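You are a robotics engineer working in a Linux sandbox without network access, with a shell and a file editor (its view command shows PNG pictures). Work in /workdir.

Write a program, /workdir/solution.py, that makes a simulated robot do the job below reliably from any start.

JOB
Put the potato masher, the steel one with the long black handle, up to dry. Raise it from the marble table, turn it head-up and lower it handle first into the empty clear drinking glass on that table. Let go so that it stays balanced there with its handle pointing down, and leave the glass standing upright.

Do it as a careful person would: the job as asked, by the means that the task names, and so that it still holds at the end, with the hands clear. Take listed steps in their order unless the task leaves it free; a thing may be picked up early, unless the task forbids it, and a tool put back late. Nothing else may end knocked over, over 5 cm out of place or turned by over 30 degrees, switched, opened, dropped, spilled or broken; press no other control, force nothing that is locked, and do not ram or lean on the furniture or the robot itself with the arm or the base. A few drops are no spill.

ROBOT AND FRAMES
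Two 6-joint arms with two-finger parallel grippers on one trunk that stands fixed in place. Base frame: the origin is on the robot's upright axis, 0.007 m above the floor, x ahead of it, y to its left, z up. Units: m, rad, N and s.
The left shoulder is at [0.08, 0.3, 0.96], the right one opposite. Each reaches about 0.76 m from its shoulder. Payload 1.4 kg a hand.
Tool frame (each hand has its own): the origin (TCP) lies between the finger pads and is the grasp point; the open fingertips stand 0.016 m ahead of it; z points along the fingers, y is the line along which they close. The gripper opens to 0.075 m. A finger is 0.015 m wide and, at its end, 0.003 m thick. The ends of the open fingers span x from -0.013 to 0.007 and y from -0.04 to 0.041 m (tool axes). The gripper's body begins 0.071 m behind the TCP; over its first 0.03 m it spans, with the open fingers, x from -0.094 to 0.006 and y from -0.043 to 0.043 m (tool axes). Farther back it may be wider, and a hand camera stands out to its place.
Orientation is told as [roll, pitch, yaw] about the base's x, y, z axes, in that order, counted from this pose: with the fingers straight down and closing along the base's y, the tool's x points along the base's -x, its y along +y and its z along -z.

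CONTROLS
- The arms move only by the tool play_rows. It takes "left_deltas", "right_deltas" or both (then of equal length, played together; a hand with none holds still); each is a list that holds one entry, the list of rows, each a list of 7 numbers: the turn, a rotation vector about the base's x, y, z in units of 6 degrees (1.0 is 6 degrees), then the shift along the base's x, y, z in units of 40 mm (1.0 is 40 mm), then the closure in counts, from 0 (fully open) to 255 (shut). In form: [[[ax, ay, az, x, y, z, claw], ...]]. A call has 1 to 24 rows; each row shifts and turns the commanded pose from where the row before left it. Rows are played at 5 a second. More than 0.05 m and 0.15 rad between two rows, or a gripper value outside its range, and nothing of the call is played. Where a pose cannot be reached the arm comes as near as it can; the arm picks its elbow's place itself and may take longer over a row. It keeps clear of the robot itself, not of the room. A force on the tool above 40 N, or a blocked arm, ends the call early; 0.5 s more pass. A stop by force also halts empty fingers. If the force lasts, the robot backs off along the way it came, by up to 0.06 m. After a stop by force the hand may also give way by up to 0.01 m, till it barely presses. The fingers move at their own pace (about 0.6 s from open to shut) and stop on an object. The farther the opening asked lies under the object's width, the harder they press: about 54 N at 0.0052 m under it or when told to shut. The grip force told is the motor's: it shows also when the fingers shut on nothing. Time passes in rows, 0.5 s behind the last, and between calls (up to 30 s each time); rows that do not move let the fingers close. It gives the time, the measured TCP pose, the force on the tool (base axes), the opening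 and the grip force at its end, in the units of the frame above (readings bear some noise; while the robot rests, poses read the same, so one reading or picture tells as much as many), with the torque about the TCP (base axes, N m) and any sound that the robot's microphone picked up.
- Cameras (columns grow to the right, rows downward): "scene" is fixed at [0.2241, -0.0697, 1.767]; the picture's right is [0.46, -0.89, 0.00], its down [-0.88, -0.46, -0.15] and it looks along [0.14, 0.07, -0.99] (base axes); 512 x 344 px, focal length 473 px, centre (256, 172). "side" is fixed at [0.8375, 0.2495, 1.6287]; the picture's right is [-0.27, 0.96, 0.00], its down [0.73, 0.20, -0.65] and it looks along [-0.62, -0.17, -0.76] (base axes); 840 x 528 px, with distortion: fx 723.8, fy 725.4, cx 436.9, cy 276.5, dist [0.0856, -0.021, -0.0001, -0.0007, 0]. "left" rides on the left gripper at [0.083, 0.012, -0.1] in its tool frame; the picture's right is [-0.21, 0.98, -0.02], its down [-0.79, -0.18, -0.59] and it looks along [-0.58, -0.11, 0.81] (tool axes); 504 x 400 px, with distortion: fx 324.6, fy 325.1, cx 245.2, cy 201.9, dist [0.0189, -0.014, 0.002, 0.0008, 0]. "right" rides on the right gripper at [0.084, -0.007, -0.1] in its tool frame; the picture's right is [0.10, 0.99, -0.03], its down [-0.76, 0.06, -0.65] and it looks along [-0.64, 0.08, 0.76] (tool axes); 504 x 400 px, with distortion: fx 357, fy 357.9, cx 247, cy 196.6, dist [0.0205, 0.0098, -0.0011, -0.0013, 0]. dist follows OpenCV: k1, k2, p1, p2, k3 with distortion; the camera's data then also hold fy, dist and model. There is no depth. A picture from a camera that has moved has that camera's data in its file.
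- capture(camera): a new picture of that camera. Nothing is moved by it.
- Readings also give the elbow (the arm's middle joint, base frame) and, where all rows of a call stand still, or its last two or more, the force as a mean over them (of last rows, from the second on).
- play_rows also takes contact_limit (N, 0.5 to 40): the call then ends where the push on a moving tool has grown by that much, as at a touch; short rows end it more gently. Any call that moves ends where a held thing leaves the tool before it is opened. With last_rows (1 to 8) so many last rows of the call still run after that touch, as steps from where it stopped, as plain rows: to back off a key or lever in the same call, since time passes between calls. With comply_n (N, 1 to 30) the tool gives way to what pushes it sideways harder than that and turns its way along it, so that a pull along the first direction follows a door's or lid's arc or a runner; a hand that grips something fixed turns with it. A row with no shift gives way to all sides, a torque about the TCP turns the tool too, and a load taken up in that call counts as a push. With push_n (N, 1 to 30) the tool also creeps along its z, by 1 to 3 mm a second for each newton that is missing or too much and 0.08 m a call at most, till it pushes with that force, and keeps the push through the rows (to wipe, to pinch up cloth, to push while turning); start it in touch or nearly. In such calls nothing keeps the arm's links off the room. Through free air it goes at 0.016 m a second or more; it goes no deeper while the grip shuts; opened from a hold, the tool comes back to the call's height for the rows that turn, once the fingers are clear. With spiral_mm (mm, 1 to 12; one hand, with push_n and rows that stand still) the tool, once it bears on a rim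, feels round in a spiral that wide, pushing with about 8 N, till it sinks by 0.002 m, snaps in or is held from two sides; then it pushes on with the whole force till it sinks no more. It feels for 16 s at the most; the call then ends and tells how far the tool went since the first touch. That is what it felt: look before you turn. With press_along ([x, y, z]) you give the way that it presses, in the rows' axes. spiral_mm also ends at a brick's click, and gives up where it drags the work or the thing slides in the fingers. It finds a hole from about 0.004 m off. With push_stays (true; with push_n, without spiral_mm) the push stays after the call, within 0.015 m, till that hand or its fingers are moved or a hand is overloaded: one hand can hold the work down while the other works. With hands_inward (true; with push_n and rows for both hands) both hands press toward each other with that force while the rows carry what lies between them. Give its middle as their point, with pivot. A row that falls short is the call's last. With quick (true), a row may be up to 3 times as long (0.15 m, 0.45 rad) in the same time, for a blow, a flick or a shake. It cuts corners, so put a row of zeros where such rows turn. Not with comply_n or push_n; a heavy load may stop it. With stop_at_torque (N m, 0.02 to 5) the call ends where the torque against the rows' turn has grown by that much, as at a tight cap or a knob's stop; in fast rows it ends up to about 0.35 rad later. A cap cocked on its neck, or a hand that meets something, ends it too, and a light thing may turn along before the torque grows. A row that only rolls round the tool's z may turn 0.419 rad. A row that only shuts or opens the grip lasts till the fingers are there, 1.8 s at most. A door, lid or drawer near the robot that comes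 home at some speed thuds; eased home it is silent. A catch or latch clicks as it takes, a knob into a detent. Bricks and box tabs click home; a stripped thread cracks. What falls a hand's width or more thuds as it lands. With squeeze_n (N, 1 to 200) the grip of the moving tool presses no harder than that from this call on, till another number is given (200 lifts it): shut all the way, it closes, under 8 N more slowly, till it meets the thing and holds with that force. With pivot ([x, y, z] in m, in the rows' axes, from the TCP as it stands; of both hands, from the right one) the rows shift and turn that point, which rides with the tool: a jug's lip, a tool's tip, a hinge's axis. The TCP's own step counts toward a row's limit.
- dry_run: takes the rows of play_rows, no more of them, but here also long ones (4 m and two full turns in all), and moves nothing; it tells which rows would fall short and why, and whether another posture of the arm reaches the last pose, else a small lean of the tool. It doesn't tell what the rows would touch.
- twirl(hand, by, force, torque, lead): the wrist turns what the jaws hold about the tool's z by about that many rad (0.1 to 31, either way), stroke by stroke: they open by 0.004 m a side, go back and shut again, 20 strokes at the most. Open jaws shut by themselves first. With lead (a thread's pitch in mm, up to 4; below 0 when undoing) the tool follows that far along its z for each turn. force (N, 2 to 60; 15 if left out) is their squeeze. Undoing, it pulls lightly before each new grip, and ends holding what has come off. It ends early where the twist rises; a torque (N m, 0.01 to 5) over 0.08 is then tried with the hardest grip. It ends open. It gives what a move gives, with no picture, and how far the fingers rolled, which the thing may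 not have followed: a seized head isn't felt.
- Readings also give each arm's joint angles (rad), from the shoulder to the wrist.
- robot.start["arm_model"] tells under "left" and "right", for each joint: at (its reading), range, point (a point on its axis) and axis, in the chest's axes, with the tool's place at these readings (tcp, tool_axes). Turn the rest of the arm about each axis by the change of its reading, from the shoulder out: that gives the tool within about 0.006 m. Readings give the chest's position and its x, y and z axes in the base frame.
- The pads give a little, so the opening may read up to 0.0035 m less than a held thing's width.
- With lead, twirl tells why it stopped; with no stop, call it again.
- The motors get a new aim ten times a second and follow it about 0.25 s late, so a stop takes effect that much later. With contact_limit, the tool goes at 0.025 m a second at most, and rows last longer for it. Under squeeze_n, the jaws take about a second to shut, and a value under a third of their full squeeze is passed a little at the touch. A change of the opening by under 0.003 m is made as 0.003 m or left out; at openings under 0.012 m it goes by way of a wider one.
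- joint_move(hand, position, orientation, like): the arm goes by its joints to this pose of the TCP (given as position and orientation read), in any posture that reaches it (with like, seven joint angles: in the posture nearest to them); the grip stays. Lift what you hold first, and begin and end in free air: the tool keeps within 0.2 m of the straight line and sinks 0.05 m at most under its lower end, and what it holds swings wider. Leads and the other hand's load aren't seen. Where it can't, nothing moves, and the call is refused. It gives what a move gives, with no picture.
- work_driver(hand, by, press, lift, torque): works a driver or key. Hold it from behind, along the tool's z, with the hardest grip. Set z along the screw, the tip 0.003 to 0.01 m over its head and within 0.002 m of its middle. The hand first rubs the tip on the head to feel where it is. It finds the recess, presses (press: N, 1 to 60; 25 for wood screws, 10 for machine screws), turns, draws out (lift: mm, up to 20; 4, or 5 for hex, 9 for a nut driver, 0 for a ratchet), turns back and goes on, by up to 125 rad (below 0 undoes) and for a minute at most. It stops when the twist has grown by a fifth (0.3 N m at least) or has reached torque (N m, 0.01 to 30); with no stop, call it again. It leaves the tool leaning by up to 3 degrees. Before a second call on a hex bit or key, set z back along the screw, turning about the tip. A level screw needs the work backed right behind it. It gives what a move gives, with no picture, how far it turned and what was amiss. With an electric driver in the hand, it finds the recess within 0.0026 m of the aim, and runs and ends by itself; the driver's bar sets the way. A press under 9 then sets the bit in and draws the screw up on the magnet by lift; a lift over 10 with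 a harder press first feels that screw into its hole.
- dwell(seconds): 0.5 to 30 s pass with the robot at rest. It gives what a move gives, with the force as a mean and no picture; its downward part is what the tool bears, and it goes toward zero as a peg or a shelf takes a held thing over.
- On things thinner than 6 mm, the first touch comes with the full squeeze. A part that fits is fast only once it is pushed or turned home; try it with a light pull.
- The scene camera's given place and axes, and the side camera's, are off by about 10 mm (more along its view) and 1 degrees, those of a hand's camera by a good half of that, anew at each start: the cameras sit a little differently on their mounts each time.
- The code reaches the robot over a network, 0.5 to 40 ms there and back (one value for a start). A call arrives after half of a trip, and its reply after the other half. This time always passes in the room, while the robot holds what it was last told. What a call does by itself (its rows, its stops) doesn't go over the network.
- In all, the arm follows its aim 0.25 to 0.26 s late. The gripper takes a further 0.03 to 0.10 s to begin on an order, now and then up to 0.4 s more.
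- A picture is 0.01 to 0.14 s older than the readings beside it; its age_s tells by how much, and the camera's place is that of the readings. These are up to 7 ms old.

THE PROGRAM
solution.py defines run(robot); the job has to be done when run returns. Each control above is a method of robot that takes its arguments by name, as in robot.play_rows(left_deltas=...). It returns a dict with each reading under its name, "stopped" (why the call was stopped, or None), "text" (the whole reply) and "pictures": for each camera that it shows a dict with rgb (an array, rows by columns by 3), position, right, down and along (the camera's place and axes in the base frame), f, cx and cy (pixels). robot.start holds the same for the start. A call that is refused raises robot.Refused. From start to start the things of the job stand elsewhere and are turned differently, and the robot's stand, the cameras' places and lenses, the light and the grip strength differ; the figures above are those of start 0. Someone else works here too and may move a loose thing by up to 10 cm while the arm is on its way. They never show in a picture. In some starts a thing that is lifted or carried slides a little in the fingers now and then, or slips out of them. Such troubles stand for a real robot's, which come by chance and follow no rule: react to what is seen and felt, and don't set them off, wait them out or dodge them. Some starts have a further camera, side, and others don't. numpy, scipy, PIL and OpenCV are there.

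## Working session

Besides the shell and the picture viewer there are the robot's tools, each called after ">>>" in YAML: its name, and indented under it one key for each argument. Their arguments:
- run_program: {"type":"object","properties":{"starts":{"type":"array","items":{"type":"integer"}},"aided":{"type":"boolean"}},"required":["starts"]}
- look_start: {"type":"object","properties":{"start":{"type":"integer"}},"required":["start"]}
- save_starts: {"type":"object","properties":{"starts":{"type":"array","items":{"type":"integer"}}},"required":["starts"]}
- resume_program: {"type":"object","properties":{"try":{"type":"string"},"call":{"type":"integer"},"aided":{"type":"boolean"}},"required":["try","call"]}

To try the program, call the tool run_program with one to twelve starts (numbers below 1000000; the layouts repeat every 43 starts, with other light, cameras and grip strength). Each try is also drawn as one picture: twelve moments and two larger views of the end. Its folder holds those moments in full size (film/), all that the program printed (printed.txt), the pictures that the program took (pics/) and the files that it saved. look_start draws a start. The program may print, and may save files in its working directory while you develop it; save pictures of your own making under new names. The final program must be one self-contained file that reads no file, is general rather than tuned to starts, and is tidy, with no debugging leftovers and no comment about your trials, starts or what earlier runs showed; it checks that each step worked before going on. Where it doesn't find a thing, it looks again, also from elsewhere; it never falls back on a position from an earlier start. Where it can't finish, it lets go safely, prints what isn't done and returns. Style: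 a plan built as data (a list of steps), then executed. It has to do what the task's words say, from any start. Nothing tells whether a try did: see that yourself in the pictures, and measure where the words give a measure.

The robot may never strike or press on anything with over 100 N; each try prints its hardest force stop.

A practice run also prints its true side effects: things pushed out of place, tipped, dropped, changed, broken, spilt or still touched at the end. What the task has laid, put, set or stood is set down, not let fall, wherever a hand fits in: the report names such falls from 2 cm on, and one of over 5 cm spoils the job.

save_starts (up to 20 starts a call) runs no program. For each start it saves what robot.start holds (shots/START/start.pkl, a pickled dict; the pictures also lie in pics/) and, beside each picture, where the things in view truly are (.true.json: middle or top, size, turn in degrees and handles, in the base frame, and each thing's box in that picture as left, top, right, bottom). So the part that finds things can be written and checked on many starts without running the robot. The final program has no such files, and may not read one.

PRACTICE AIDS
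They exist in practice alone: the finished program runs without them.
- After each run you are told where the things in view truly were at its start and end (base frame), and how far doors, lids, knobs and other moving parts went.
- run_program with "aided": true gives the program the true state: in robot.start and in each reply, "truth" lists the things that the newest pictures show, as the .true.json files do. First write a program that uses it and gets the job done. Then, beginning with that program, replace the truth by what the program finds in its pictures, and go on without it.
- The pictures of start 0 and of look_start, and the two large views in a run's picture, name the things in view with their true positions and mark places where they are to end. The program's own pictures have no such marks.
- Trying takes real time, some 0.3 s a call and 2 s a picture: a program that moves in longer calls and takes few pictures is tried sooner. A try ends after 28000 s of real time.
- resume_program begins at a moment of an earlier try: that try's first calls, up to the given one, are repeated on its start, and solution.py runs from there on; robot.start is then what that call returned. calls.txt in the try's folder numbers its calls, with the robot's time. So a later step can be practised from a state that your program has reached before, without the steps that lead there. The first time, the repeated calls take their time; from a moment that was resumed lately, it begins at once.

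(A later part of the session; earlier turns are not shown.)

```bash
cd /workdir; cat > survey.py <<'E'
import json,pickle,glob,os,numpy as np
ids=sorted(int(os.path.basename(p)) for p in glob.glob('shots/*'))
for i in ids:
    d=pickle.load(open(f'shots/{i}/start.pkl','rb'))
    t=json.load(open(f'shots/{i}/pics/000_scene.true.json'))['things']
    print(i,list(d['pictures']),d['left_position'],d['right_position'],d['pictures']['scene']['position'],d['pictures']['scene']['rgb'].shape,d['pictures']['scene']['f'])
    for x in t:
        print('    ',x['name'],x['centre'],x.get('size'),x.get('yaw'),x.get('tilt'),x.get('foot_top_z'),x.get('handles'),x.get('box'))
E
python3 survey.py
```

```text
0 ['scene', 'right', 'left', 'side'] [0.3962, 0.2992, 0.8847] [0.3933, -0.3019, 0.8841] [ 0.2241 -0.0697  1.767 ] (344, 512, 3) 472.6
     potato masher [0.409, 0.219, 0.765] [0.259, 0.08, 0.04] -93.0 4 [0.737, 0.793] [[0.41, 0.252, 0.763]] [135, 91, 233, 159]
     juice glass [0.416, -0.058, 0.805] [0.072, 0.068, 0.105] -179.0 0 [0.753, 0.858] None [271, 143, 307, 182]
     ladle [0.398, 0.489, 0.796] [0.309, 0.082, 0.087] -162.0 0 [0.753, 0.84] [[0.452, 0.505, 0.77]] [26, 51, 74, 125]
     paper napkin [0.111, 0.6, 0.753] None None None None None None
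1 ['scene', 'right', 'left', 'side'] [0.3965, 0.2998, 0.893] [0.4002, -0.2993, 0.8864] [0.2848 0.1539 1.7238] (344, 512, 3) 377.8
     potato masher [0.435, 0.141, 0.77] [0.259, 0.08, 0.04] -125.0 4 [0.742, 0.798] [[0.455, 0.168, 0.768]] [167, 203, 257, 260]
     juice glass [0.539, -0.138, 0.81] [0.072, 0.068, 0.105] 8.0 0 [0.758, 0.863] None [209, 105, 237, 142]
     ladle [0.475, 0.433, 0.801] [0.309, 0.082, 0.087] -141.0 0 [0.758, 0.845] [[0.52, 0.468, 0.775]] [79, 314, 186, 344]
     paper napkin [0.148, 0.49, 0.758] None None None None None None
     wiping cloth [0.306, 0.63, 0.759] None None None None None None
2 ['scene', 'right', 'left', 'side'] [0.3978, 0.3033, 0.8852] [0.3971, -0.3026, 0.8843] [0.1409 0.1666 1.7399] (344, 512, 3) 393.0
     potato masher [0.36, 0.192, 0.775] [0.259, 0.08, 0.04] -172.0 4 [0.747, 0.803] [[0.393, 0.197, 0.773]] [178, 189, 247, 272]
     juice glass [0.485, -0.061, 0.815] [0.072, 0.068, 0.105] -6.0 0 [0.762, 0.868] None [251, 106, 280, 145]
     ladle [0.478, 0.466, 0.806] [0.309, 0.082, 0.087] -107.0 0 [0.762, 0.85] [[0.496, 0.519, 0.78]] [18, 214, 141, 250]
     paper napkin [0.173, 0.553, 0.763] None None None None None [73, 324, 133, 344]
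     wiping cloth [0.355, 0.661, 0.763] None None None None None [0, 271, 72, 344]
3 ['scene', 'right', 'left', 'side'] [0.2156, 0.617, 0.8838] [0.3969, -0.3004, 0.8844] [0.245  0.3466 1.9202] (344, 512, 3) 472.6
     potato masher [0.514, 0.352, 0.763] [0.259, 0.08, 0.04] 11.0 4 [0.735, 0.791] [[0.481, 0.346, 0.761]] [113, 198, 203, 267]
     juice glass [0.531, 0.11, 0.803] [0.072, 0.068, 0.105] 35.0 0 [0.75, 0.856] None [217, 144, 247, 182]
     paper napkin [0.161, 0.53, 0.751] None None None None None None
     banknote [0.101, 0.666, 0.751] None None None None None None
     wiping cloth [0.338, 0.646, 0.751] None None None None None [115, 342, 155, 344]
     banknote [0.036, 0.604, 0.751] None None None None None None
     ladle [0.416, 0.492, 0.794] [0.309, 0.082, 0.087] -129.0 0 [0.75, 0.838] [[0.452, 0.534, 0.768]] [85, 289, 217, 327]
     banknote checker [0.216, 0.873, 0.825] [0.22, 0.192, 0.15] -46.0 0 [0.75, 0.9] None None
     baklava piece [-0.02, 0.783, 0.767] [0.042, 0.032, 0.026] -147.0 0 [0.754, 0.78] None None
     baklava piece [-0.073, 0.72, 0.767] [0.042, 0.032, 0.026] -126.0 0 [0.754, 0.78] None None
     baklava piece [-0.074, 0.824, 0.767] [0.042, 0.032, 0.026] -137.0 0 [0.754, 0.78] None None
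     pager base station call key [-0.006, 0.915, 0.794] None None None None [[-0.006, 0.915, 0.797]] None
     baklava tray [-0.102, 0.798, 0.759] [0.2, 0.16, 0.018] -46.0 0 [0.75, 0.768] None None
     pager base station 4 key [0.033, 0.953, 0.794] None None None None [[0.033, 0.953, 0.797]] None
     baklava piece [-0.128, 0.773, 0.767] [0.042, 0.032, 0.026] -133.0 0 [0.754, 0.78] None None
     pager base station stop key [-0.039, 0.949, 0.794] None None None None [[-0.039, 0.949, 0.797]] None
4 ['scene', 'right', 'left', 'side'] [0.3971, 0.3029, 0.8848] [0.3993, -0.303, 0.8846] [0.1286 0.0417 1.7001] (344, 512, 3) 370.6
     potato masher [0.439, 0.064, 0.767] [0.259, 0.08, 0.04] -134.0 4 [0.739, 0.795] [[0.462, 0.088, 0.765]] [203, 192, 282, 256]
     juice glass [0.629, -0.173, 0.808] [0.072, 0.068, 0.105] 44.0 0 [0.755, 0.86] None [297, 114, 326, 152]
     ladle [0.464, 0.406, 0.799] [0.309, 0.082, 0.087] 176.0 0 [0.755, 0.842] [[0.52, 0.401, 0.772]] [78, 232, 110, 280]
5 ['scene', 'right', 'left', 'side'] [0.3968, 0.2999, 0.8853] [0.3968, -0.2995, 0.8844] [ 0.3445 -0.0567  1.7547] (344, 512, 3) 472.4
     potato masher [0.468, -0.026, 0.762] [0.259, 0.08, 0.04] -107.0 4 [0.734, 0.79] [[0.478, 0.006, 0.76]] [244, 149, 330, 249]
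     juice glass [0.582, -0.201, 0.803] [0.072, 0.068, 0.105] 80.0 0 [0.75, 0.855] None [360, 168, 406, 207]
     ladle [0.556, 0.302, 0.794] [0.309, 0.082, 0.087] -159.0 0 [0.75, 0.837] [[0.609, 0.32, 0.767]] [136, 1, 201, 131]
     paper napkin [0.177, 0.532, 0.75] None None None None None [0, 107, 25, 177]
     wiping cloth [0.354, 0.648, 0.751] None None None None None [0, 12, 39, 52]
6 ['scene', 'right', 'left', 'side'] [0.3936, 0.297, 0.8918] [0.398, -0.2993, 0.8841] [0.2287 0.1791 1.7186] (344, 512, 3) 399.5
     potato masher [0.595, 0.07, 0.778] [0.259, 0.08, 0.04] -81.0 4 [0.75, 0.806] [[0.59, 0.103, 0.776]] [150, 132, 217, 219]
     juice glass [0.476, -0.173, 0.819] [0.072, 0.068, 0.105] -17.0 0 [0.766, 0.871] None [260, 115, 290, 155]
     ladle [0.524, 0.351, 0.81] [0.309, 0.082, 0.087] -122.0 0 [0.766, 0.853] [[0.555, 0.398, 0.783]] [43, 256, 176, 318]
     paper napkin [0.186, 0.52, 0.766] None None None None None None
7 ['scene', 'right', 'left', 'side'] [0.3977, 0.2996, 0.8854] [0.3969, -0.2972, 0.8841] [0.3027 0.0747 1.7705] (344, 512, 3) 354.5
     potato masher [0.333, 0.179, 0.766] [0.259, 0.08, 0.04] -100.0 4 [0.738, 0.795] [[0.339, 0.212, 0.764]] [182, 179, 261, 228]
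     juice glass [0.571, -0.057, 0.807] [0.072, 0.068, 0.105] 23.0 0 [0.754, 0.86] None [220, 76, 247, 109]
     ladle [0.457, 0.518, 0.798] [0.309, 0.082, 0.087] -116.0 0 [0.754, 0.842] [[0.482, 0.568, 0.772]] [35, 239, 106, 255]
     paper napkin [0.15, 0.61, 0.755] None None None None None [96, 323, 133, 344]
8 ['scene', 'right', 'left', 'side'] [0.3972, 0.298, 0.8856] [0.3937, -0.2996, 0.8837] [ 0.2597 -0.1663  1.7224] (344, 512, 3) 472.6
     potato masher [0.427, 0.152, 0.769] [0.259, 0.08, 0.04] -176.0 4 [0.741, 0.797] [[0.46, 0.154, 0.767]] [180, 88, 282, 167]
     juice glass [0.507, -0.146, 0.809] [0.072, 0.068, 0.105] -63.0 0 [0.757, 0.862] None [340, 188, 385, 230]
     ladle [0.829, 0.28, 0.8] [0.309, 0.082, 0.087] -160.0 0 [0.757, 0.844] [[0.882, 0.298, 0.774]] [316, 0, 353, 30]
     paper napkin [0.612, 0.669, 0.757] None None None None None None
9 ['scene', 'right', 'left', 'side'] [0.3967, 0.2979, 0.8849] [0.3973, -0.3001, 0.8841] [0.2037 0.0355 1.734 ] (344, 512, 3) 303.4
     potato masher [0.357, 0.111, 0.777] [0.259, 0.08, 0.04] 179.0 4 [0.749, 0.805] [[0.391, 0.111, 0.775]] [216, 175, 243, 247]
     juice glass [0.635, -0.103, 0.818] [0.072, 0.068, 0.105] -84.0 0 [0.765, 0.87] None [267, 95, 290, 125]
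     ladle [0.692, 0.341, 0.809] [0.309, 0.082, 0.087] -112.0 0 [0.765, 0.852] [[0.714, 0.393, 0.782]] [106, 106, 190, 135]
     paper napkin [0.276, 0.543, 0.765] None None None None None [89, 244, 129, 259]
     wiping cloth [0.463, 0.641, 0.766] None None None None None [24, 161, 94, 234]
     banknote [0.158, 0.628, 0.765] None None None None None [39, 278, 77, 321]
     banknote [0.229, 0.684, 0.766] None None None None None [22, 249, 63, 300]
10 ['scene', 'right', 'left', 'side'] [0.3971, 0.2987, 0.8853] [0.3972, -0.3004, 0.8845] [0.3271 0.0124 1.7308] (344, 512, 3) 406.8
     potato masher [0.453, 0.088, 0.766] [0.259, 0.08, 0.04] -101.0 4 [0.738, 0.794] [[0.459, 0.12, 0.764]] [172, 170, 269, 206]
     juice glass [0.6, -0.05, 0.807] [0.072, 0.068, 0.105] -27.0 0 [0.754, 0.859] None [245, 92, 278, 131]
     ladle [0.507, 0.391, 0.798] [0.309, 0.082, 0.087] -143.0 0 [0.754, 0.841] [[0.553, 0.424, 0.771]] [35, 138, 129, 239]
     paper napkin [0.081, 0.554, 0.755] None None None None None None
     wiping cloth [0.249, 0.684, 0.755] None None None None None None
11 ['scene', 'right', 'left', 'side'] [0.3967, 0.303, 0.8857] [0.3972, -0.2991, 0.8846] [ 0.7167 -0.0845  1.6966] (344, 512, 3) 461.0
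     potato masher [0.614, -0.035, 0.776] [0.259, 0.08, 0.04] -24.0 4 [0.748, 0.804] [[0.583, -0.022, 0.774]] [239, 241, 285, 344]
     juice glass [0.499, -0.238, 0.816] [0.072, 0.068, 0.105] -63.0 0 [0.764, 0.869] None [130, 222, 175, 268]
     ladle [0.516, 0.27, 0.807] [0.309, 0.082, 0.087] -122.0 0 [0.764, 0.851] [[0.547, 0.317, 0.781]] [337, 169, 484, 246]
     paper napkin [0.213, 0.55, 0.764] None None None None None [435, 42, 494, 90]
12 ['scene', 'right', 'left', 'side'] [0.3931, 0.3004, 0.889] [0.3965, -0.3032, 0.8843] [ 0.1221 -0.004   1.7459] (344, 512, 3) 472.6
     potato masher [0.658, -0.047, 0.763] [0.259, 0.08, 0.04] -104.0 4 [0.735, 0.791] [[0.666, -0.015, 0.761]] [234, 155, 330, 195]
     juice glass [0.543, 0.041, 0.804] [0.072, 0.068, 0.105] 12.0 0 [0.751, 0.856] None [218, 178, 251, 224]
13 ['scene', 'right', 'left', 'side'] [0.3967, 0.3, 0.8857] [0.397, -0.3008, 0.8846] [0.2908 0.1631 1.8254] (344, 512, 3) 472.6
     potato masher [0.653, 0.264, 0.776] [0.259, 0.08, 0.04] 72.0 4 [0.748, 0.804] [[0.643, 0.232, 0.774]] [95, 168, 199, 206]
     juice glass [0.637, 0.031, 0.817] [0.072, 0.068, 0.105] -43.0 0 [0.764, 0.869] None [233, 117, 267, 159]
     ladle [0.501, 0.451, 0.808] [0.309, 0.082, 0.087] -114.0 0 [0.764, 0.851] [[0.525, 0.502, 0.782]] [28, 274, 114, 284]
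     paper napkin [0.151, 0.546, 0.765] None None None None None None
     wiping cloth [0.322, 0.671, 0.765] None None None None None None
14 ['scene', 'right', 'left', 'side'] [0.3921, 0.3029, 0.8893] [0.3969, -0.3002, 0.8845] [0.3465 0.0887 1.8304] (344, 512, 3) 472.6
     potato masher [0.682, 0.002, 0.779] [0.259, 0.08, 0.04] -157.0 4 [0.751, 0.807] [[0.713, 0.015, 0.777]] [148, 100, 247, 159]
     juice glass [0.461, -0.02, 0.819] [0.072, 0.068, 0.105] -119.0 0 [0.767, 0.872] None [243, 160, 278, 197]
15 ['scene', 'right', 'left', 'side'] [0.3972, 0.2986, 0.885] [0.398, -0.2998, 0.8843] [ 0.5573 -0.1753  1.7288] (344, 512, 3) 472.6
     potato masher [0.482, 0.162, 0.771] [0.259, 0.08, 0.04] -157.0 4 [0.743, 0.799] [[0.512, 0.175, 0.769]] [261, 152, 371, 204]
     juice glass [0.499, -0.031, 0.812] [0.072, 0.068, 0.105] -31.0 0 [0.759, 0.864] None [259, 238, 298, 281]
     ladle [0.46, 0.466, 0.803] [0.309, 0.082, 0.087] 177.0 0 [0.759, 0.846] [[0.516, 0.462, 0.776]] [338, 29, 452, 127]
     paper napkin [0.139, 0.537, 0.76] None None None None None [275, 0, 339, 29]
     wiping cloth [0.309, 0.663, 0.76] None None None None None [403, 0, 425, 27]
16 ['scene', 'right', 'left', 'side'] [0.3973, 0.3031, 0.8844] [0.3937, -0.2995, 0.8844] [0.1931 0.1946 1.6639] (344, 512, 3) 420.2
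     potato masher [0.596, 0.018, 0.762] [0.259, 0.08, 0.04] -31.0 4 [0.734, 0.79] [[0.568, 0.035, 0.76]] [146, 104, 192, 200]
     juice glass [0.461, -0.119, 0.803] [0.072, 0.068, 0.105] 92.0 0 [0.75, 0.855] None [244, 121, 278, 167]
     ladle [0.553, 0.331, 0.794] [0.309, 0.082, 0.087] 164.0 0 [0.75, 0.837] [[0.606, 0.314, 0.767]] [52, 214, 128, 330]
     paper napkin [0.208, 0.532, 0.75] None None None None None None
17 ['scene', 'right', 'left', 'side'] [0.3978, 0.2979, 0.8849] [0.3978, -0.3028, 0.8843] [0.2365 0.0738 1.707 ] (344, 512, 3) 463.8
     potato masher [0.48, -0.122, 0.77] [0.259, 0.08, 0.04] 156.0 4 [0.742, 0.798] [[0.51, -0.136, 0.768]] [281, 160, 324, 269]
     juice glass [0.691, 0.137, 0.81] [0.072, 0.068, 0.105] -99.0 0 [0.758, 0.863] None [129, 118, 170, 168]
     ladle [0.334, -0.32, 0.801] [0.309, 0.082, 0.087] 55.0 0 [0.758, 0.845] [[0.301, -0.365, 0.775]] [349, 198, 499, 264]
18 ['scene', 'right', 'left', 'side'] [0.3982, 0.299, 0.885] [0.3971, -0.2993, 0.8839] [0.4763 0.1914 1.7442] (344, 512, 3) 472.6
     potato masher [0.566, 0.074, 0.764] [0.259, 0.08, 0.04] 134.0 4 [0.736, 0.792] [[0.589, 0.05, 0.762]] [191, 202, 265, 309]
     juice glass [0.719, -0.103, 0.804] [0.072, 0.068, 0.105] 162.0 0 [0.752, 0.857] None [144, 117, 183, 162]
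19 ['scene', 'right', 'left', 'side'] [0.3967, 0.3008, 0.8855] [0.3964, -0.301, 0.8844] [ 0.1394 -0.09    1.7133] (344, 512, 3) 472.6
     potato masher [0.44, 0.167, 0.779] [0.259, 0.08, 0.04] 23.0 4 [0.751, 0.807] [[0.409, 0.155, 0.777]] [146, 85, 186, 193]
     juice glass [0.452, -0.051, 0.819] [0.072, 0.068, 0.105] -29.0 0 [0.767, 0.872] None [254, 138, 292, 186]
     ladle [0.372, 0.379, 0.81] [0.309, 0.082, 0.087] -96.0 0 [0.767, 0.854] [[0.379, 0.435, 0.784]] [0, 115, 129, 184]
     paper napkin [0.132, 0.564, 0.767] None None None None None None
     wiping cloth [0.316, 0.668, 0.768] None None None None None None
20 ['scene', 'right', 'left', 'side'] [0.3967, 0.2992, 0.8848] [0.3981, -0.3012, 0.8844] [0.1492 0.0099 1.716 ] (344, 512, 3) 472.6
     potato masher [0.682, 0.092, 0.767] [0.259, 0.08, 0.04] -37.0 4 [0.739, 0.795] [[0.655, 0.113, 0.765]] [184, 114, 258, 198]
     juice glass [0.583, -0.045, 0.808] [0.072, 0.068, 0.105] -103.0 0 [0.755, 0.86] None [258, 167, 292, 215]
     ladle [0.538, 0.425, 0.799] [0.309, 0.082, 0.087] -88.0 0 [0.755, 0.842] [[0.538, 0.481, 0.772]] [106, 197, 128, 221]
     paper napkin [0.204, 0.523, 0.755] None None None None None None
     wiping cloth [0.39, 0.623, 0.756] None None None None None None
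21 ['scene', 'right', 'left', 'side'] [0.3976, 0.2978, 0.885] [0.3983, -0.3021, 0.8843] [0.433  0.0714 1.8063] (344, 512, 3) 472.6
     potato masher [0.44, -0.18, 0.774] [0.259, 0.08, 0.04] -130.0 4 [0.746, 0.802] [[0.461, -0.155, 0.772]] [256, 91, 358, 151]
     juice glass [0.718, 0.1, 0.814] [0.072, 0.068, 0.105] -135.0 0 [0.762, 0.867] None [99, 165, 143, 201]
     ladle [0.449, -0.423, 0.805] [0.309, 0.082, 0.087] -30.0 0 [0.762, 0.849] [[0.401, -0.394, 0.779]] [355, 57, 381, 91]
     wiping cloth [0.357, -0.733, 0.763] None None None None None None
22 ['scene', 'right', 'left', 'side'] [0.3973, 0.3007, 0.8853] [0.3976, -0.2999, 0.8843] [0.2003 0.1859 1.7327] (344, 512, 3) 405.7
     potato masher [0.515, 0.202, 0.763] [0.259, 0.08, 0.04] -53.0 4 [0.735, 0.791] [[0.494, 0.228, 0.761]] [154, 188, 204, 283]
     juice glass [0.681, -0.055, 0.803] [0.072, 0.068, 0.105] 63.0 0 [0.751, 0.856] None [202, 110, 230, 151]
     ladle [0.466, 0.448, 0.794] [0.309, 0.082, 0.087] 180.0 0 [0.751, 0.838] [[0.522, 0.447, 0.768]] [55, 267, 100, 344]
     paper napkin [0.106, 0.554, 0.751] None None None None None None
23 ['scene', 'right', 'left', 'side'] [0.3985, 0.299, 0.8857] [0.3983, -0.2995, 0.8842] [ 0.1998 -0.0142  1.7718] (344, 512, 3) 472.6
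     potato masher [0.525, 0.142, 0.78] [0.259, 0.08, 0.04] -85.0 4 [0.752, 0.808] [[0.523, 0.175, 0.778]] [145, 110, 248, 151]
     juice glass [0.47, -0.136, 0.821] [0.072, 0.068, 0.105] -155.0 0 [0.768, 0.873] None [300, 137, 337, 179]
     ladle [0.763, 0.381, 0.812] [0.309, 0.082, 0.087] 159.0 0 [0.768, 0.855] [[0.815, 0.359, 0.785]] [45, 0, 118, 80]
24 ['scene', 'right', 'left', 'side'] [0.2835, 0.5801, 0.8876] [0.3958, -0.3005, 0.8841] [0.3723 0.2815 1.9167] (344, 512, 3) 455.9
     potato masher [0.643, 0.353, 0.779] [0.259, 0.08, 0.04] 10.0 4 [0.751, 0.807] [[0.61, 0.347, 0.777]] [108, 214, 198, 271]
     juice glass [0.598, -0.113, 0.82] [0.072, 0.068, 0.105] 178.0 0 [0.767, 0.872] None [271, 94, 299, 132]
     wiping cloth [0.276, 0.693, 0.768] None None None None None None
     paper napkin [0.111, 0.561, 0.768] None None None None None None
     ladle [0.532, 0.47, 0.811] [0.309, 0.082, 0.087] -143.0 0 [0.767, 0.854] [[0.577, 0.503, 0.785]] [104, 299, 230, 337]
     banknote [0.038, 0.69, 0.768] None None None None None None
     banknote [-0.021, 0.622, 0.768] None None None None None None
     banknote checker [0.133, 0.907, 0.842] [0.22, 0.192, 0.15] -41.0 0 [0.767, 0.917] None None
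25 ['scene', 'right', 'left', 'side'] [0.3962, 0.3031, 0.8842] [0.3965, -0.2993, 0.8842] [ 0.173  -0.0383  1.7049] (344, 512, 3) 472.6
     potato masher [0.663, 0.088, 0.765] [0.259, 0.08, 0.04] 32.0 4 [0.737, 0.794] [[0.634, 0.07, 0.763]] [179, 94, 243, 188]
     juice glass [0.534, -0.25, 0.806] [0.072, 0.068, 0.105] -62.0 0 [0.753, 0.859] None [359, 180, 404, 228]
     ladle [0.603, 0.334, 0.797] [0.309, 0.082, 0.087] -140.0 0 [0.753, 0.841] [[0.647, 0.37, 0.771]] [70, 116, 150, 221]
     paper napkin [0.119, 0.546, 0.754] None None None None None None
     wiping cloth [0.289, 0.673, 0.754] None None None None None None
26 ['scene', 'right', 'left', 'side'] [0.3975, 0.2979, 0.8851] [0.3965, -0.3007, 0.8844] [0.5855 0.2202 1.8093] (344, 512, 3) 368.6
     potato masher [0.752, 0.202, 0.771] [0.259, 0.08, 0.04] -1.0 4 [0.743, 0.799] [[0.719, 0.203, 0.769]] [141, 238, 229, 283]
     juice glass [0.563, 0.031, 0.811] [0.072, 0.068, 0.105] 105.0 0 [0.758, 0.864] None [223, 151, 251, 182]
     ladle [0.458, 0.443, 0.802] [0.309, 0.082, 0.087] -106.0 0 [0.758, 0.846] [[0.475, 0.496, 0.776]] [320, 276, 333, 344]
     paper napkin [0.088, 0.525, 0.759] None None None None None [427, 252, 494, 319]
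     wiping cloth [0.249, 0.662, 0.759] None None None None None [390, 315, 470, 344]
27 ['scene', 'right', 'left', 'side'] [0.3966, 0.3008, 0.8856] [0.3984, -0.3018, 0.8842] [0.1606 0.0665 1.7194] (344, 512, 3) 399.4
     potato masher [0.468, 0.135, 0.765] [0.259, 0.08, 0.04] 143.0 4 [0.737, 0.793] [[0.494, 0.115, 0.763]] [157, 177, 217, 266]
     juice glass [0.582, -0.16, 0.806] [0.072, 0.068, 0.105] 37.0 0 [0.753, 0.858] None [287, 117, 316, 157]
     ladle [0.735, 0.283, 0.797] [0.309, 0.082, 0.087] 139.0 0 [0.753, 0.84] [[0.777, 0.246, 0.771]] [101, 86, 160, 176]
     paper napkin [0.55, 0.647, 0.754] None None None None None [0, 190, 26, 256]
28 ['scene', 'right', 'left', 'side'] [0.3975, 0.2978, 0.8849] [0.3977, -0.2993, 0.8843] [0.2216 0.0472 1.7014] (344, 512, 3) 356.5
     potato masher [0.435, -0.086, 0.768] [0.259, 0.08, 0.04] 89.0 4 [0.74, 0.796] [[0.434, -0.119, 0.766]] [236, 199, 322, 234]
     juice glass [0.703, 0.071, 0.808] [0.072, 0.068, 0.105] 82.0 0 [0.756, 0.861] None [193, 106, 221, 143]
     ladle [0.379, -0.444, 0.799] [0.309, 0.082, 0.087] 4.0 0 [0.756, 0.843] [[0.323, -0.447, 0.773]] [410, 157, 451, 255]
29 ['scene', 'right', 'left', 'side'] [0.3963, 0.3013, 0.8849] [0.3978, -0.3032, 0.8847] [ 0.7398 -0.0829  1.7123] (344, 512, 3) 472.6
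     potato masher [0.621, 0.124, 0.766] [0.259, 0.08, 0.04] 48.0 4 [0.738, 0.794] [[0.599, 0.1, 0.764]] [299, 262, 416, 336]
     juice glass [0.511, -0.206, 0.807] [0.072, 0.068, 0.105] -61.0 0 [0.754, 0.859] None [146, 248, 189, 293]
     ladle [0.541, 0.218, 0.798] [0.309, 0.082, 0.087] -131.0 0 [0.754, 0.841] [[0.579, 0.259, 0.771]] [305, 189, 446, 273]
     paper napkin [0.27, 0.42, 0.754] None None None None None [367, 74, 424, 136]
     wiping cloth [0.445, 0.538, 0.755] None None None None None [445, 116, 512, 212]
     banknote [0.207, 0.554, 0.754] None None None None None None
     banknote [0.143, 0.491, 0.754] None None None None None [403, 36, 424, 86]
30 ['scene', 'right', 'left', 'side'] [0.3965, 0.2993, 0.8855] [0.3963, -0.2997, 0.8841] [0.0873 0.0525 1.7449] (344, 512, 3) 472.6
     potato masher [0.455, 0.159, 0.775] [0.259, 0.08, 0.04] 128.0 4 [0.747, 0.804] [[0.475, 0.133, 0.773]] [125, 171, 218, 259]
     juice glass [0.52, -0.16, 0.816] [0.072, 0.068, 0.105] 53.0 0 [0.763, 0.869] None [308, 123, 344, 170]
     ladle [0.801, 0.216, 0.807] [0.309, 0.082, 0.087] 160.0 0 [0.763, 0.851] [[0.854, 0.196, 0.781]] [113, 24, 170, 125]
     paper napkin [0.589, 0.623, 0.764] None None None None None [0, 139, 14, 204]
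31 ['scene', 'right', 'left', 'side'] [0.3973, 0.3029, 0.8855] [0.3971, -0.2995, 0.8843] [0.2199 0.0846 1.7033] (344, 512, 3) 433.8
     potato masher [0.563, 0.062, 0.766] [0.259, 0.08, 0.04] 77.0 4 [0.738, 0.794] [[0.556, 0.03, 0.764]] [157, 195, 258, 233]
     juice glass [0.634, -0.131, 0.807] [0.072, 0.068, 0.105] 128.0 0 [0.754, 0.859] None [269, 126, 301, 170]
     ladle [0.587, 0.326, 0.798] [0.309, 0.082, 0.087] -176.0 0 [0.754, 0.841] [[0.643, 0.329, 0.771]] [78, 178, 125, 302]
     paper napkin [0.158, 0.57, 0.755] None None None None None None
     wiping cloth [0.343, 0.671, 0.755] None None None None None None
32 ['scene', 'right', 'left', 'side'] [0.3974, 0.2977, 0.8854] [0.3977, -0.2993, 0.8844] [0.2138 0.0362 1.7606] (344, 512, 3) 336.8
     potato masher [0.447, 0.13, 0.776] [0.259, 0.08, 0.04] 177.0 4 [0.748, 0.804] [[0.481, 0.128, 0.774]] [190, 186, 220, 265]
     juice glass [0.695, -0.13, 0.816] [0.072, 0.068, 0.105] 6.0 0 [0.764, 0.869] None [262, 105, 286, 139]
     ladle [0.62, 0.45, 0.807] [0.309, 0.082, 0.087] -105.0 0 [0.764, 0.851] [[0.636, 0.504, 0.781]] [39, 166, 138, 194]
     paper napkin [0.328, 0.556, 0.764] None None None None None [12, 247, 96, 321]
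     banknote [0.202, 0.629, 0.764] None None None None None [6, 330, 24, 344]
     wiping cloth [0.505, 0.673, 0.765] None None None None None [0, 191, 56, 276]
     banknote [0.267, 0.692, 0.764] None None None None None [0, 288, 17, 343]
```

```bash
cd /workdir; mkdir -p tmp; cat > montage.py <<'E'
import sys,pickle,numpy as np,cv2
cam=sys.argv[1]; ids=[int(a) for a in sys.argv[3:]]; out=sys.argv[2]
ims=[]
for i in ids:
    d=pickle.load(open(f'shots/{i}/start.pkl','rb'))
    im=np.ascontiguousarray(d['pictures'][cam]['rgb'][:,:,::-1])
    if cam=='side': im=cv2.resize(im,(630,396),interpolation=cv2.INTER_AREA)
    cv2.putText(im,str(i),(5,20),0,0.7,(0,0,255),2); ims.append(im)
while len(ims)%3: ims.append(np.zeros_like(ims[0]))
cv2.imwrite(out,np.vstack([np.hstack(ims[k:k+3]) for k in range(0,len(ims),3)]))
E
python3 montage.py scene tmp/m0.png 0 1 2 3 4 5 6 7 8 9 10 11; python3 montage.py scene tmp/m1.png 12 13 14 15 16 17 18 19 20 21 22 23; python3 montage.py scene tmp/m2.png 24 25 26 27 28 29 30 31 32
```

```text
(no output)
```

View /workdir/tmp/m0.png

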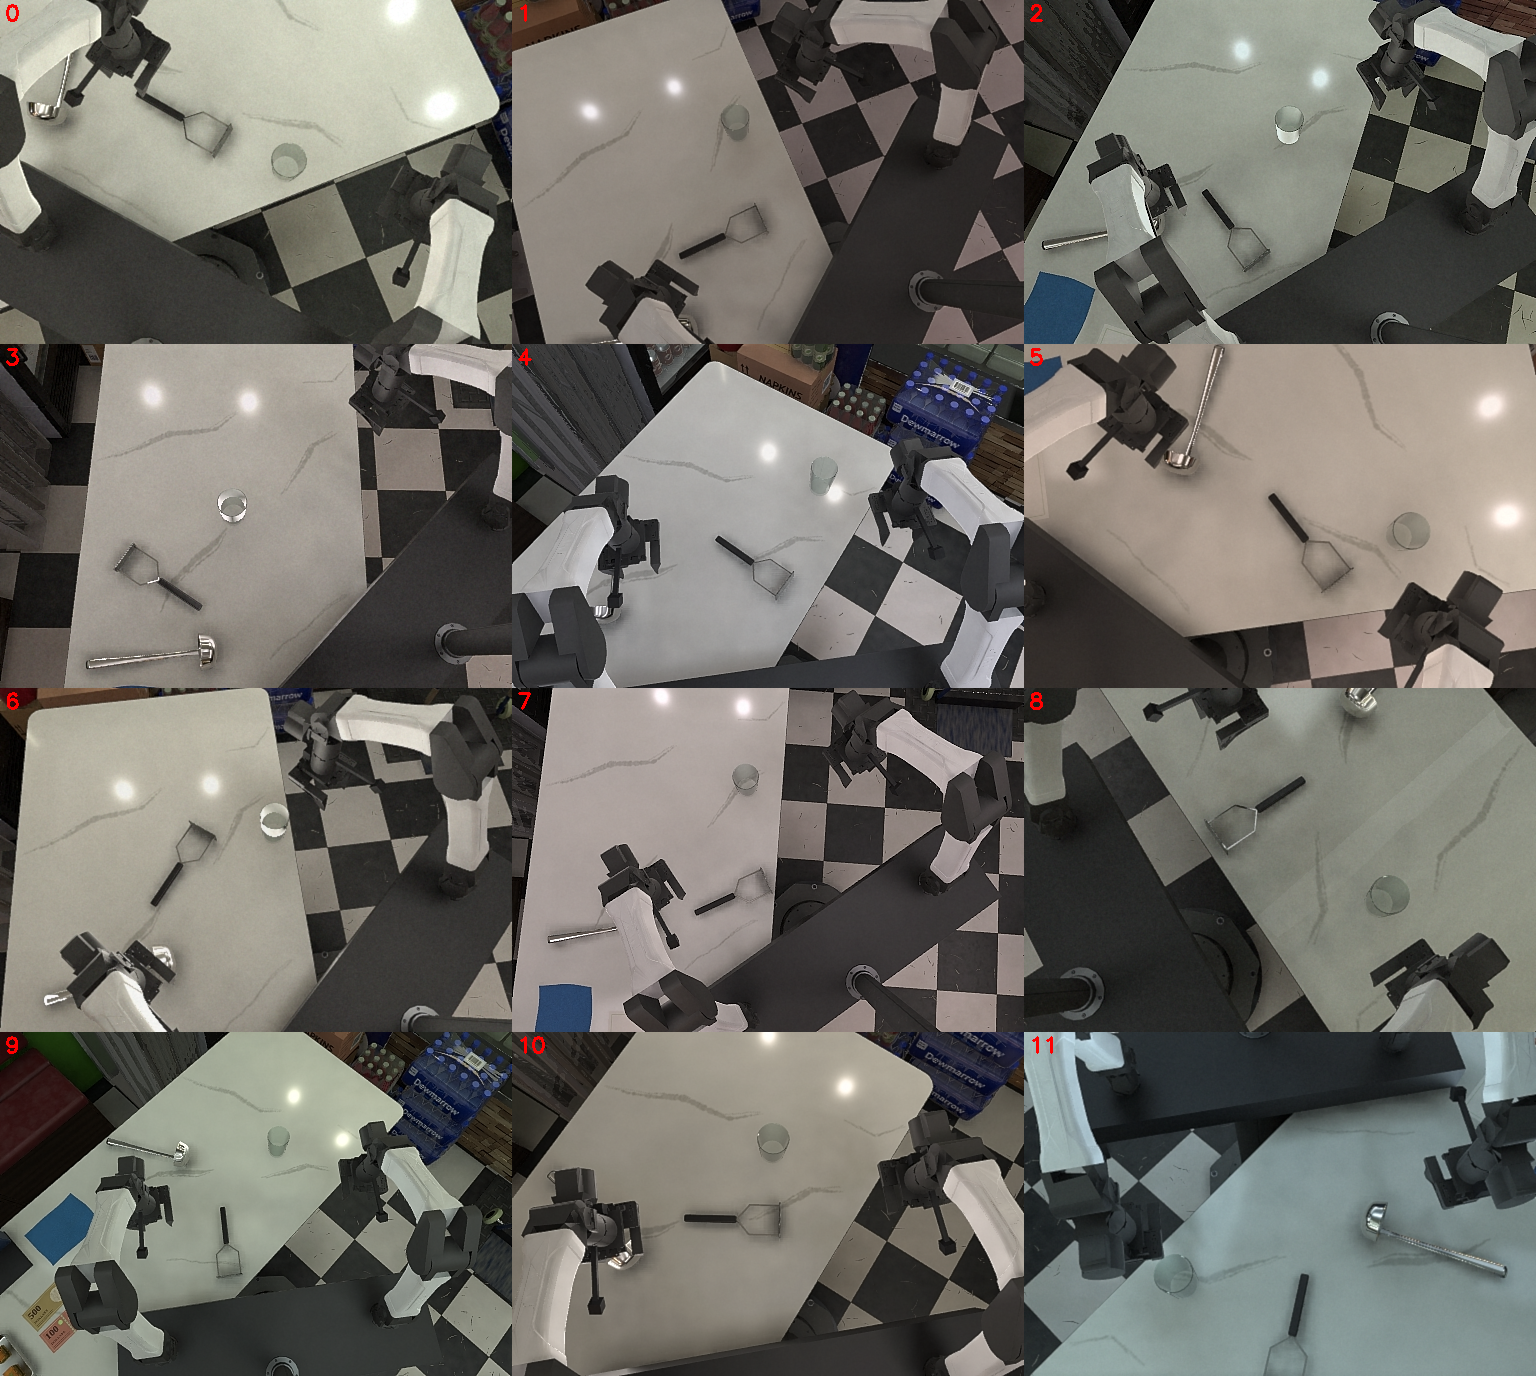

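View /workdir/tmp/m1.png

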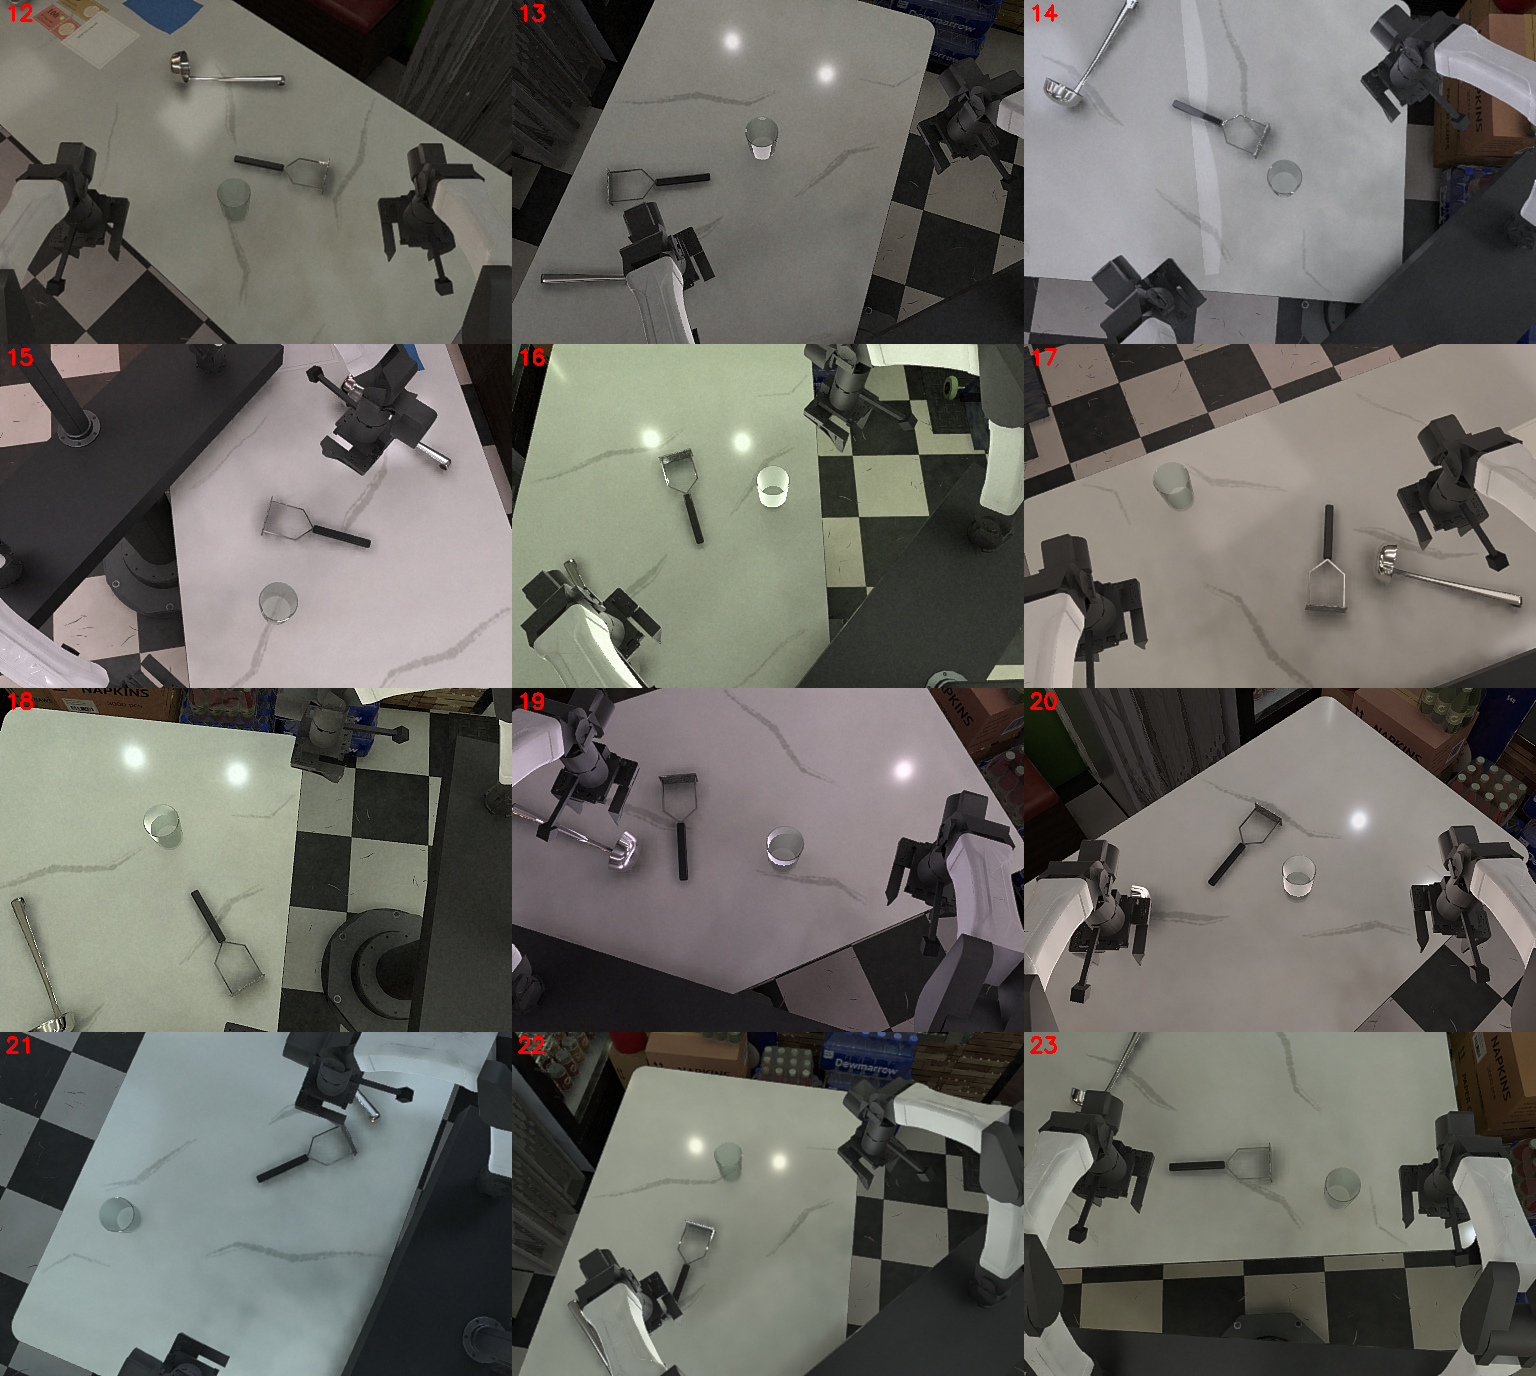

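```bash
cd /workdir; python3 montage.py side tmp/s0.png 1 2 3 4 5 6 7 8 9 ; python3 - <<'E'
import pickle,json,cv2,numpy as np
rows=[]
for name,sz in (('potato masher',110),('juice glass',60)):
  ims=[]
  for i in range(33):
    d=pickle.load(open(f'shots/{i}/start.pkl','rb'))
    for cam in ('side',):
        t=[x for x in json.load(open(f'shots/{i}/pics/000_{cam}.true.json'))['things'] if x['name']==name]
        if not t or 'box' not in t[0]: print(i,cam,name,'none'); continue
        b=t[0]['box']; c=((b[0]+b[2])/2,(b[1]+b[3])/2)
        im=cv2.getRectSubPix(np.ascontiguousarray(d['pictures'][cam]['rgb'][:,:,::-1]),(2*sz,2*sz),c)
        im=cv2.resize(im,(220,220),interpolation=cv2.INTER_CUBIC); cv2.putText(im,str(i),(5,20),0,0.6,(0,0,255),2); ims.append(im)
  while len(ims)%7: ims.append(np.zeros_like(ims[0]))
  cv2.imwrite(f'tmp/crop_{name[:5]}.png',np.vstack([np.hstack(ims[k:k+7]) for k in range(0,len(ims),7)]))
E
```

```text
(no output)
```

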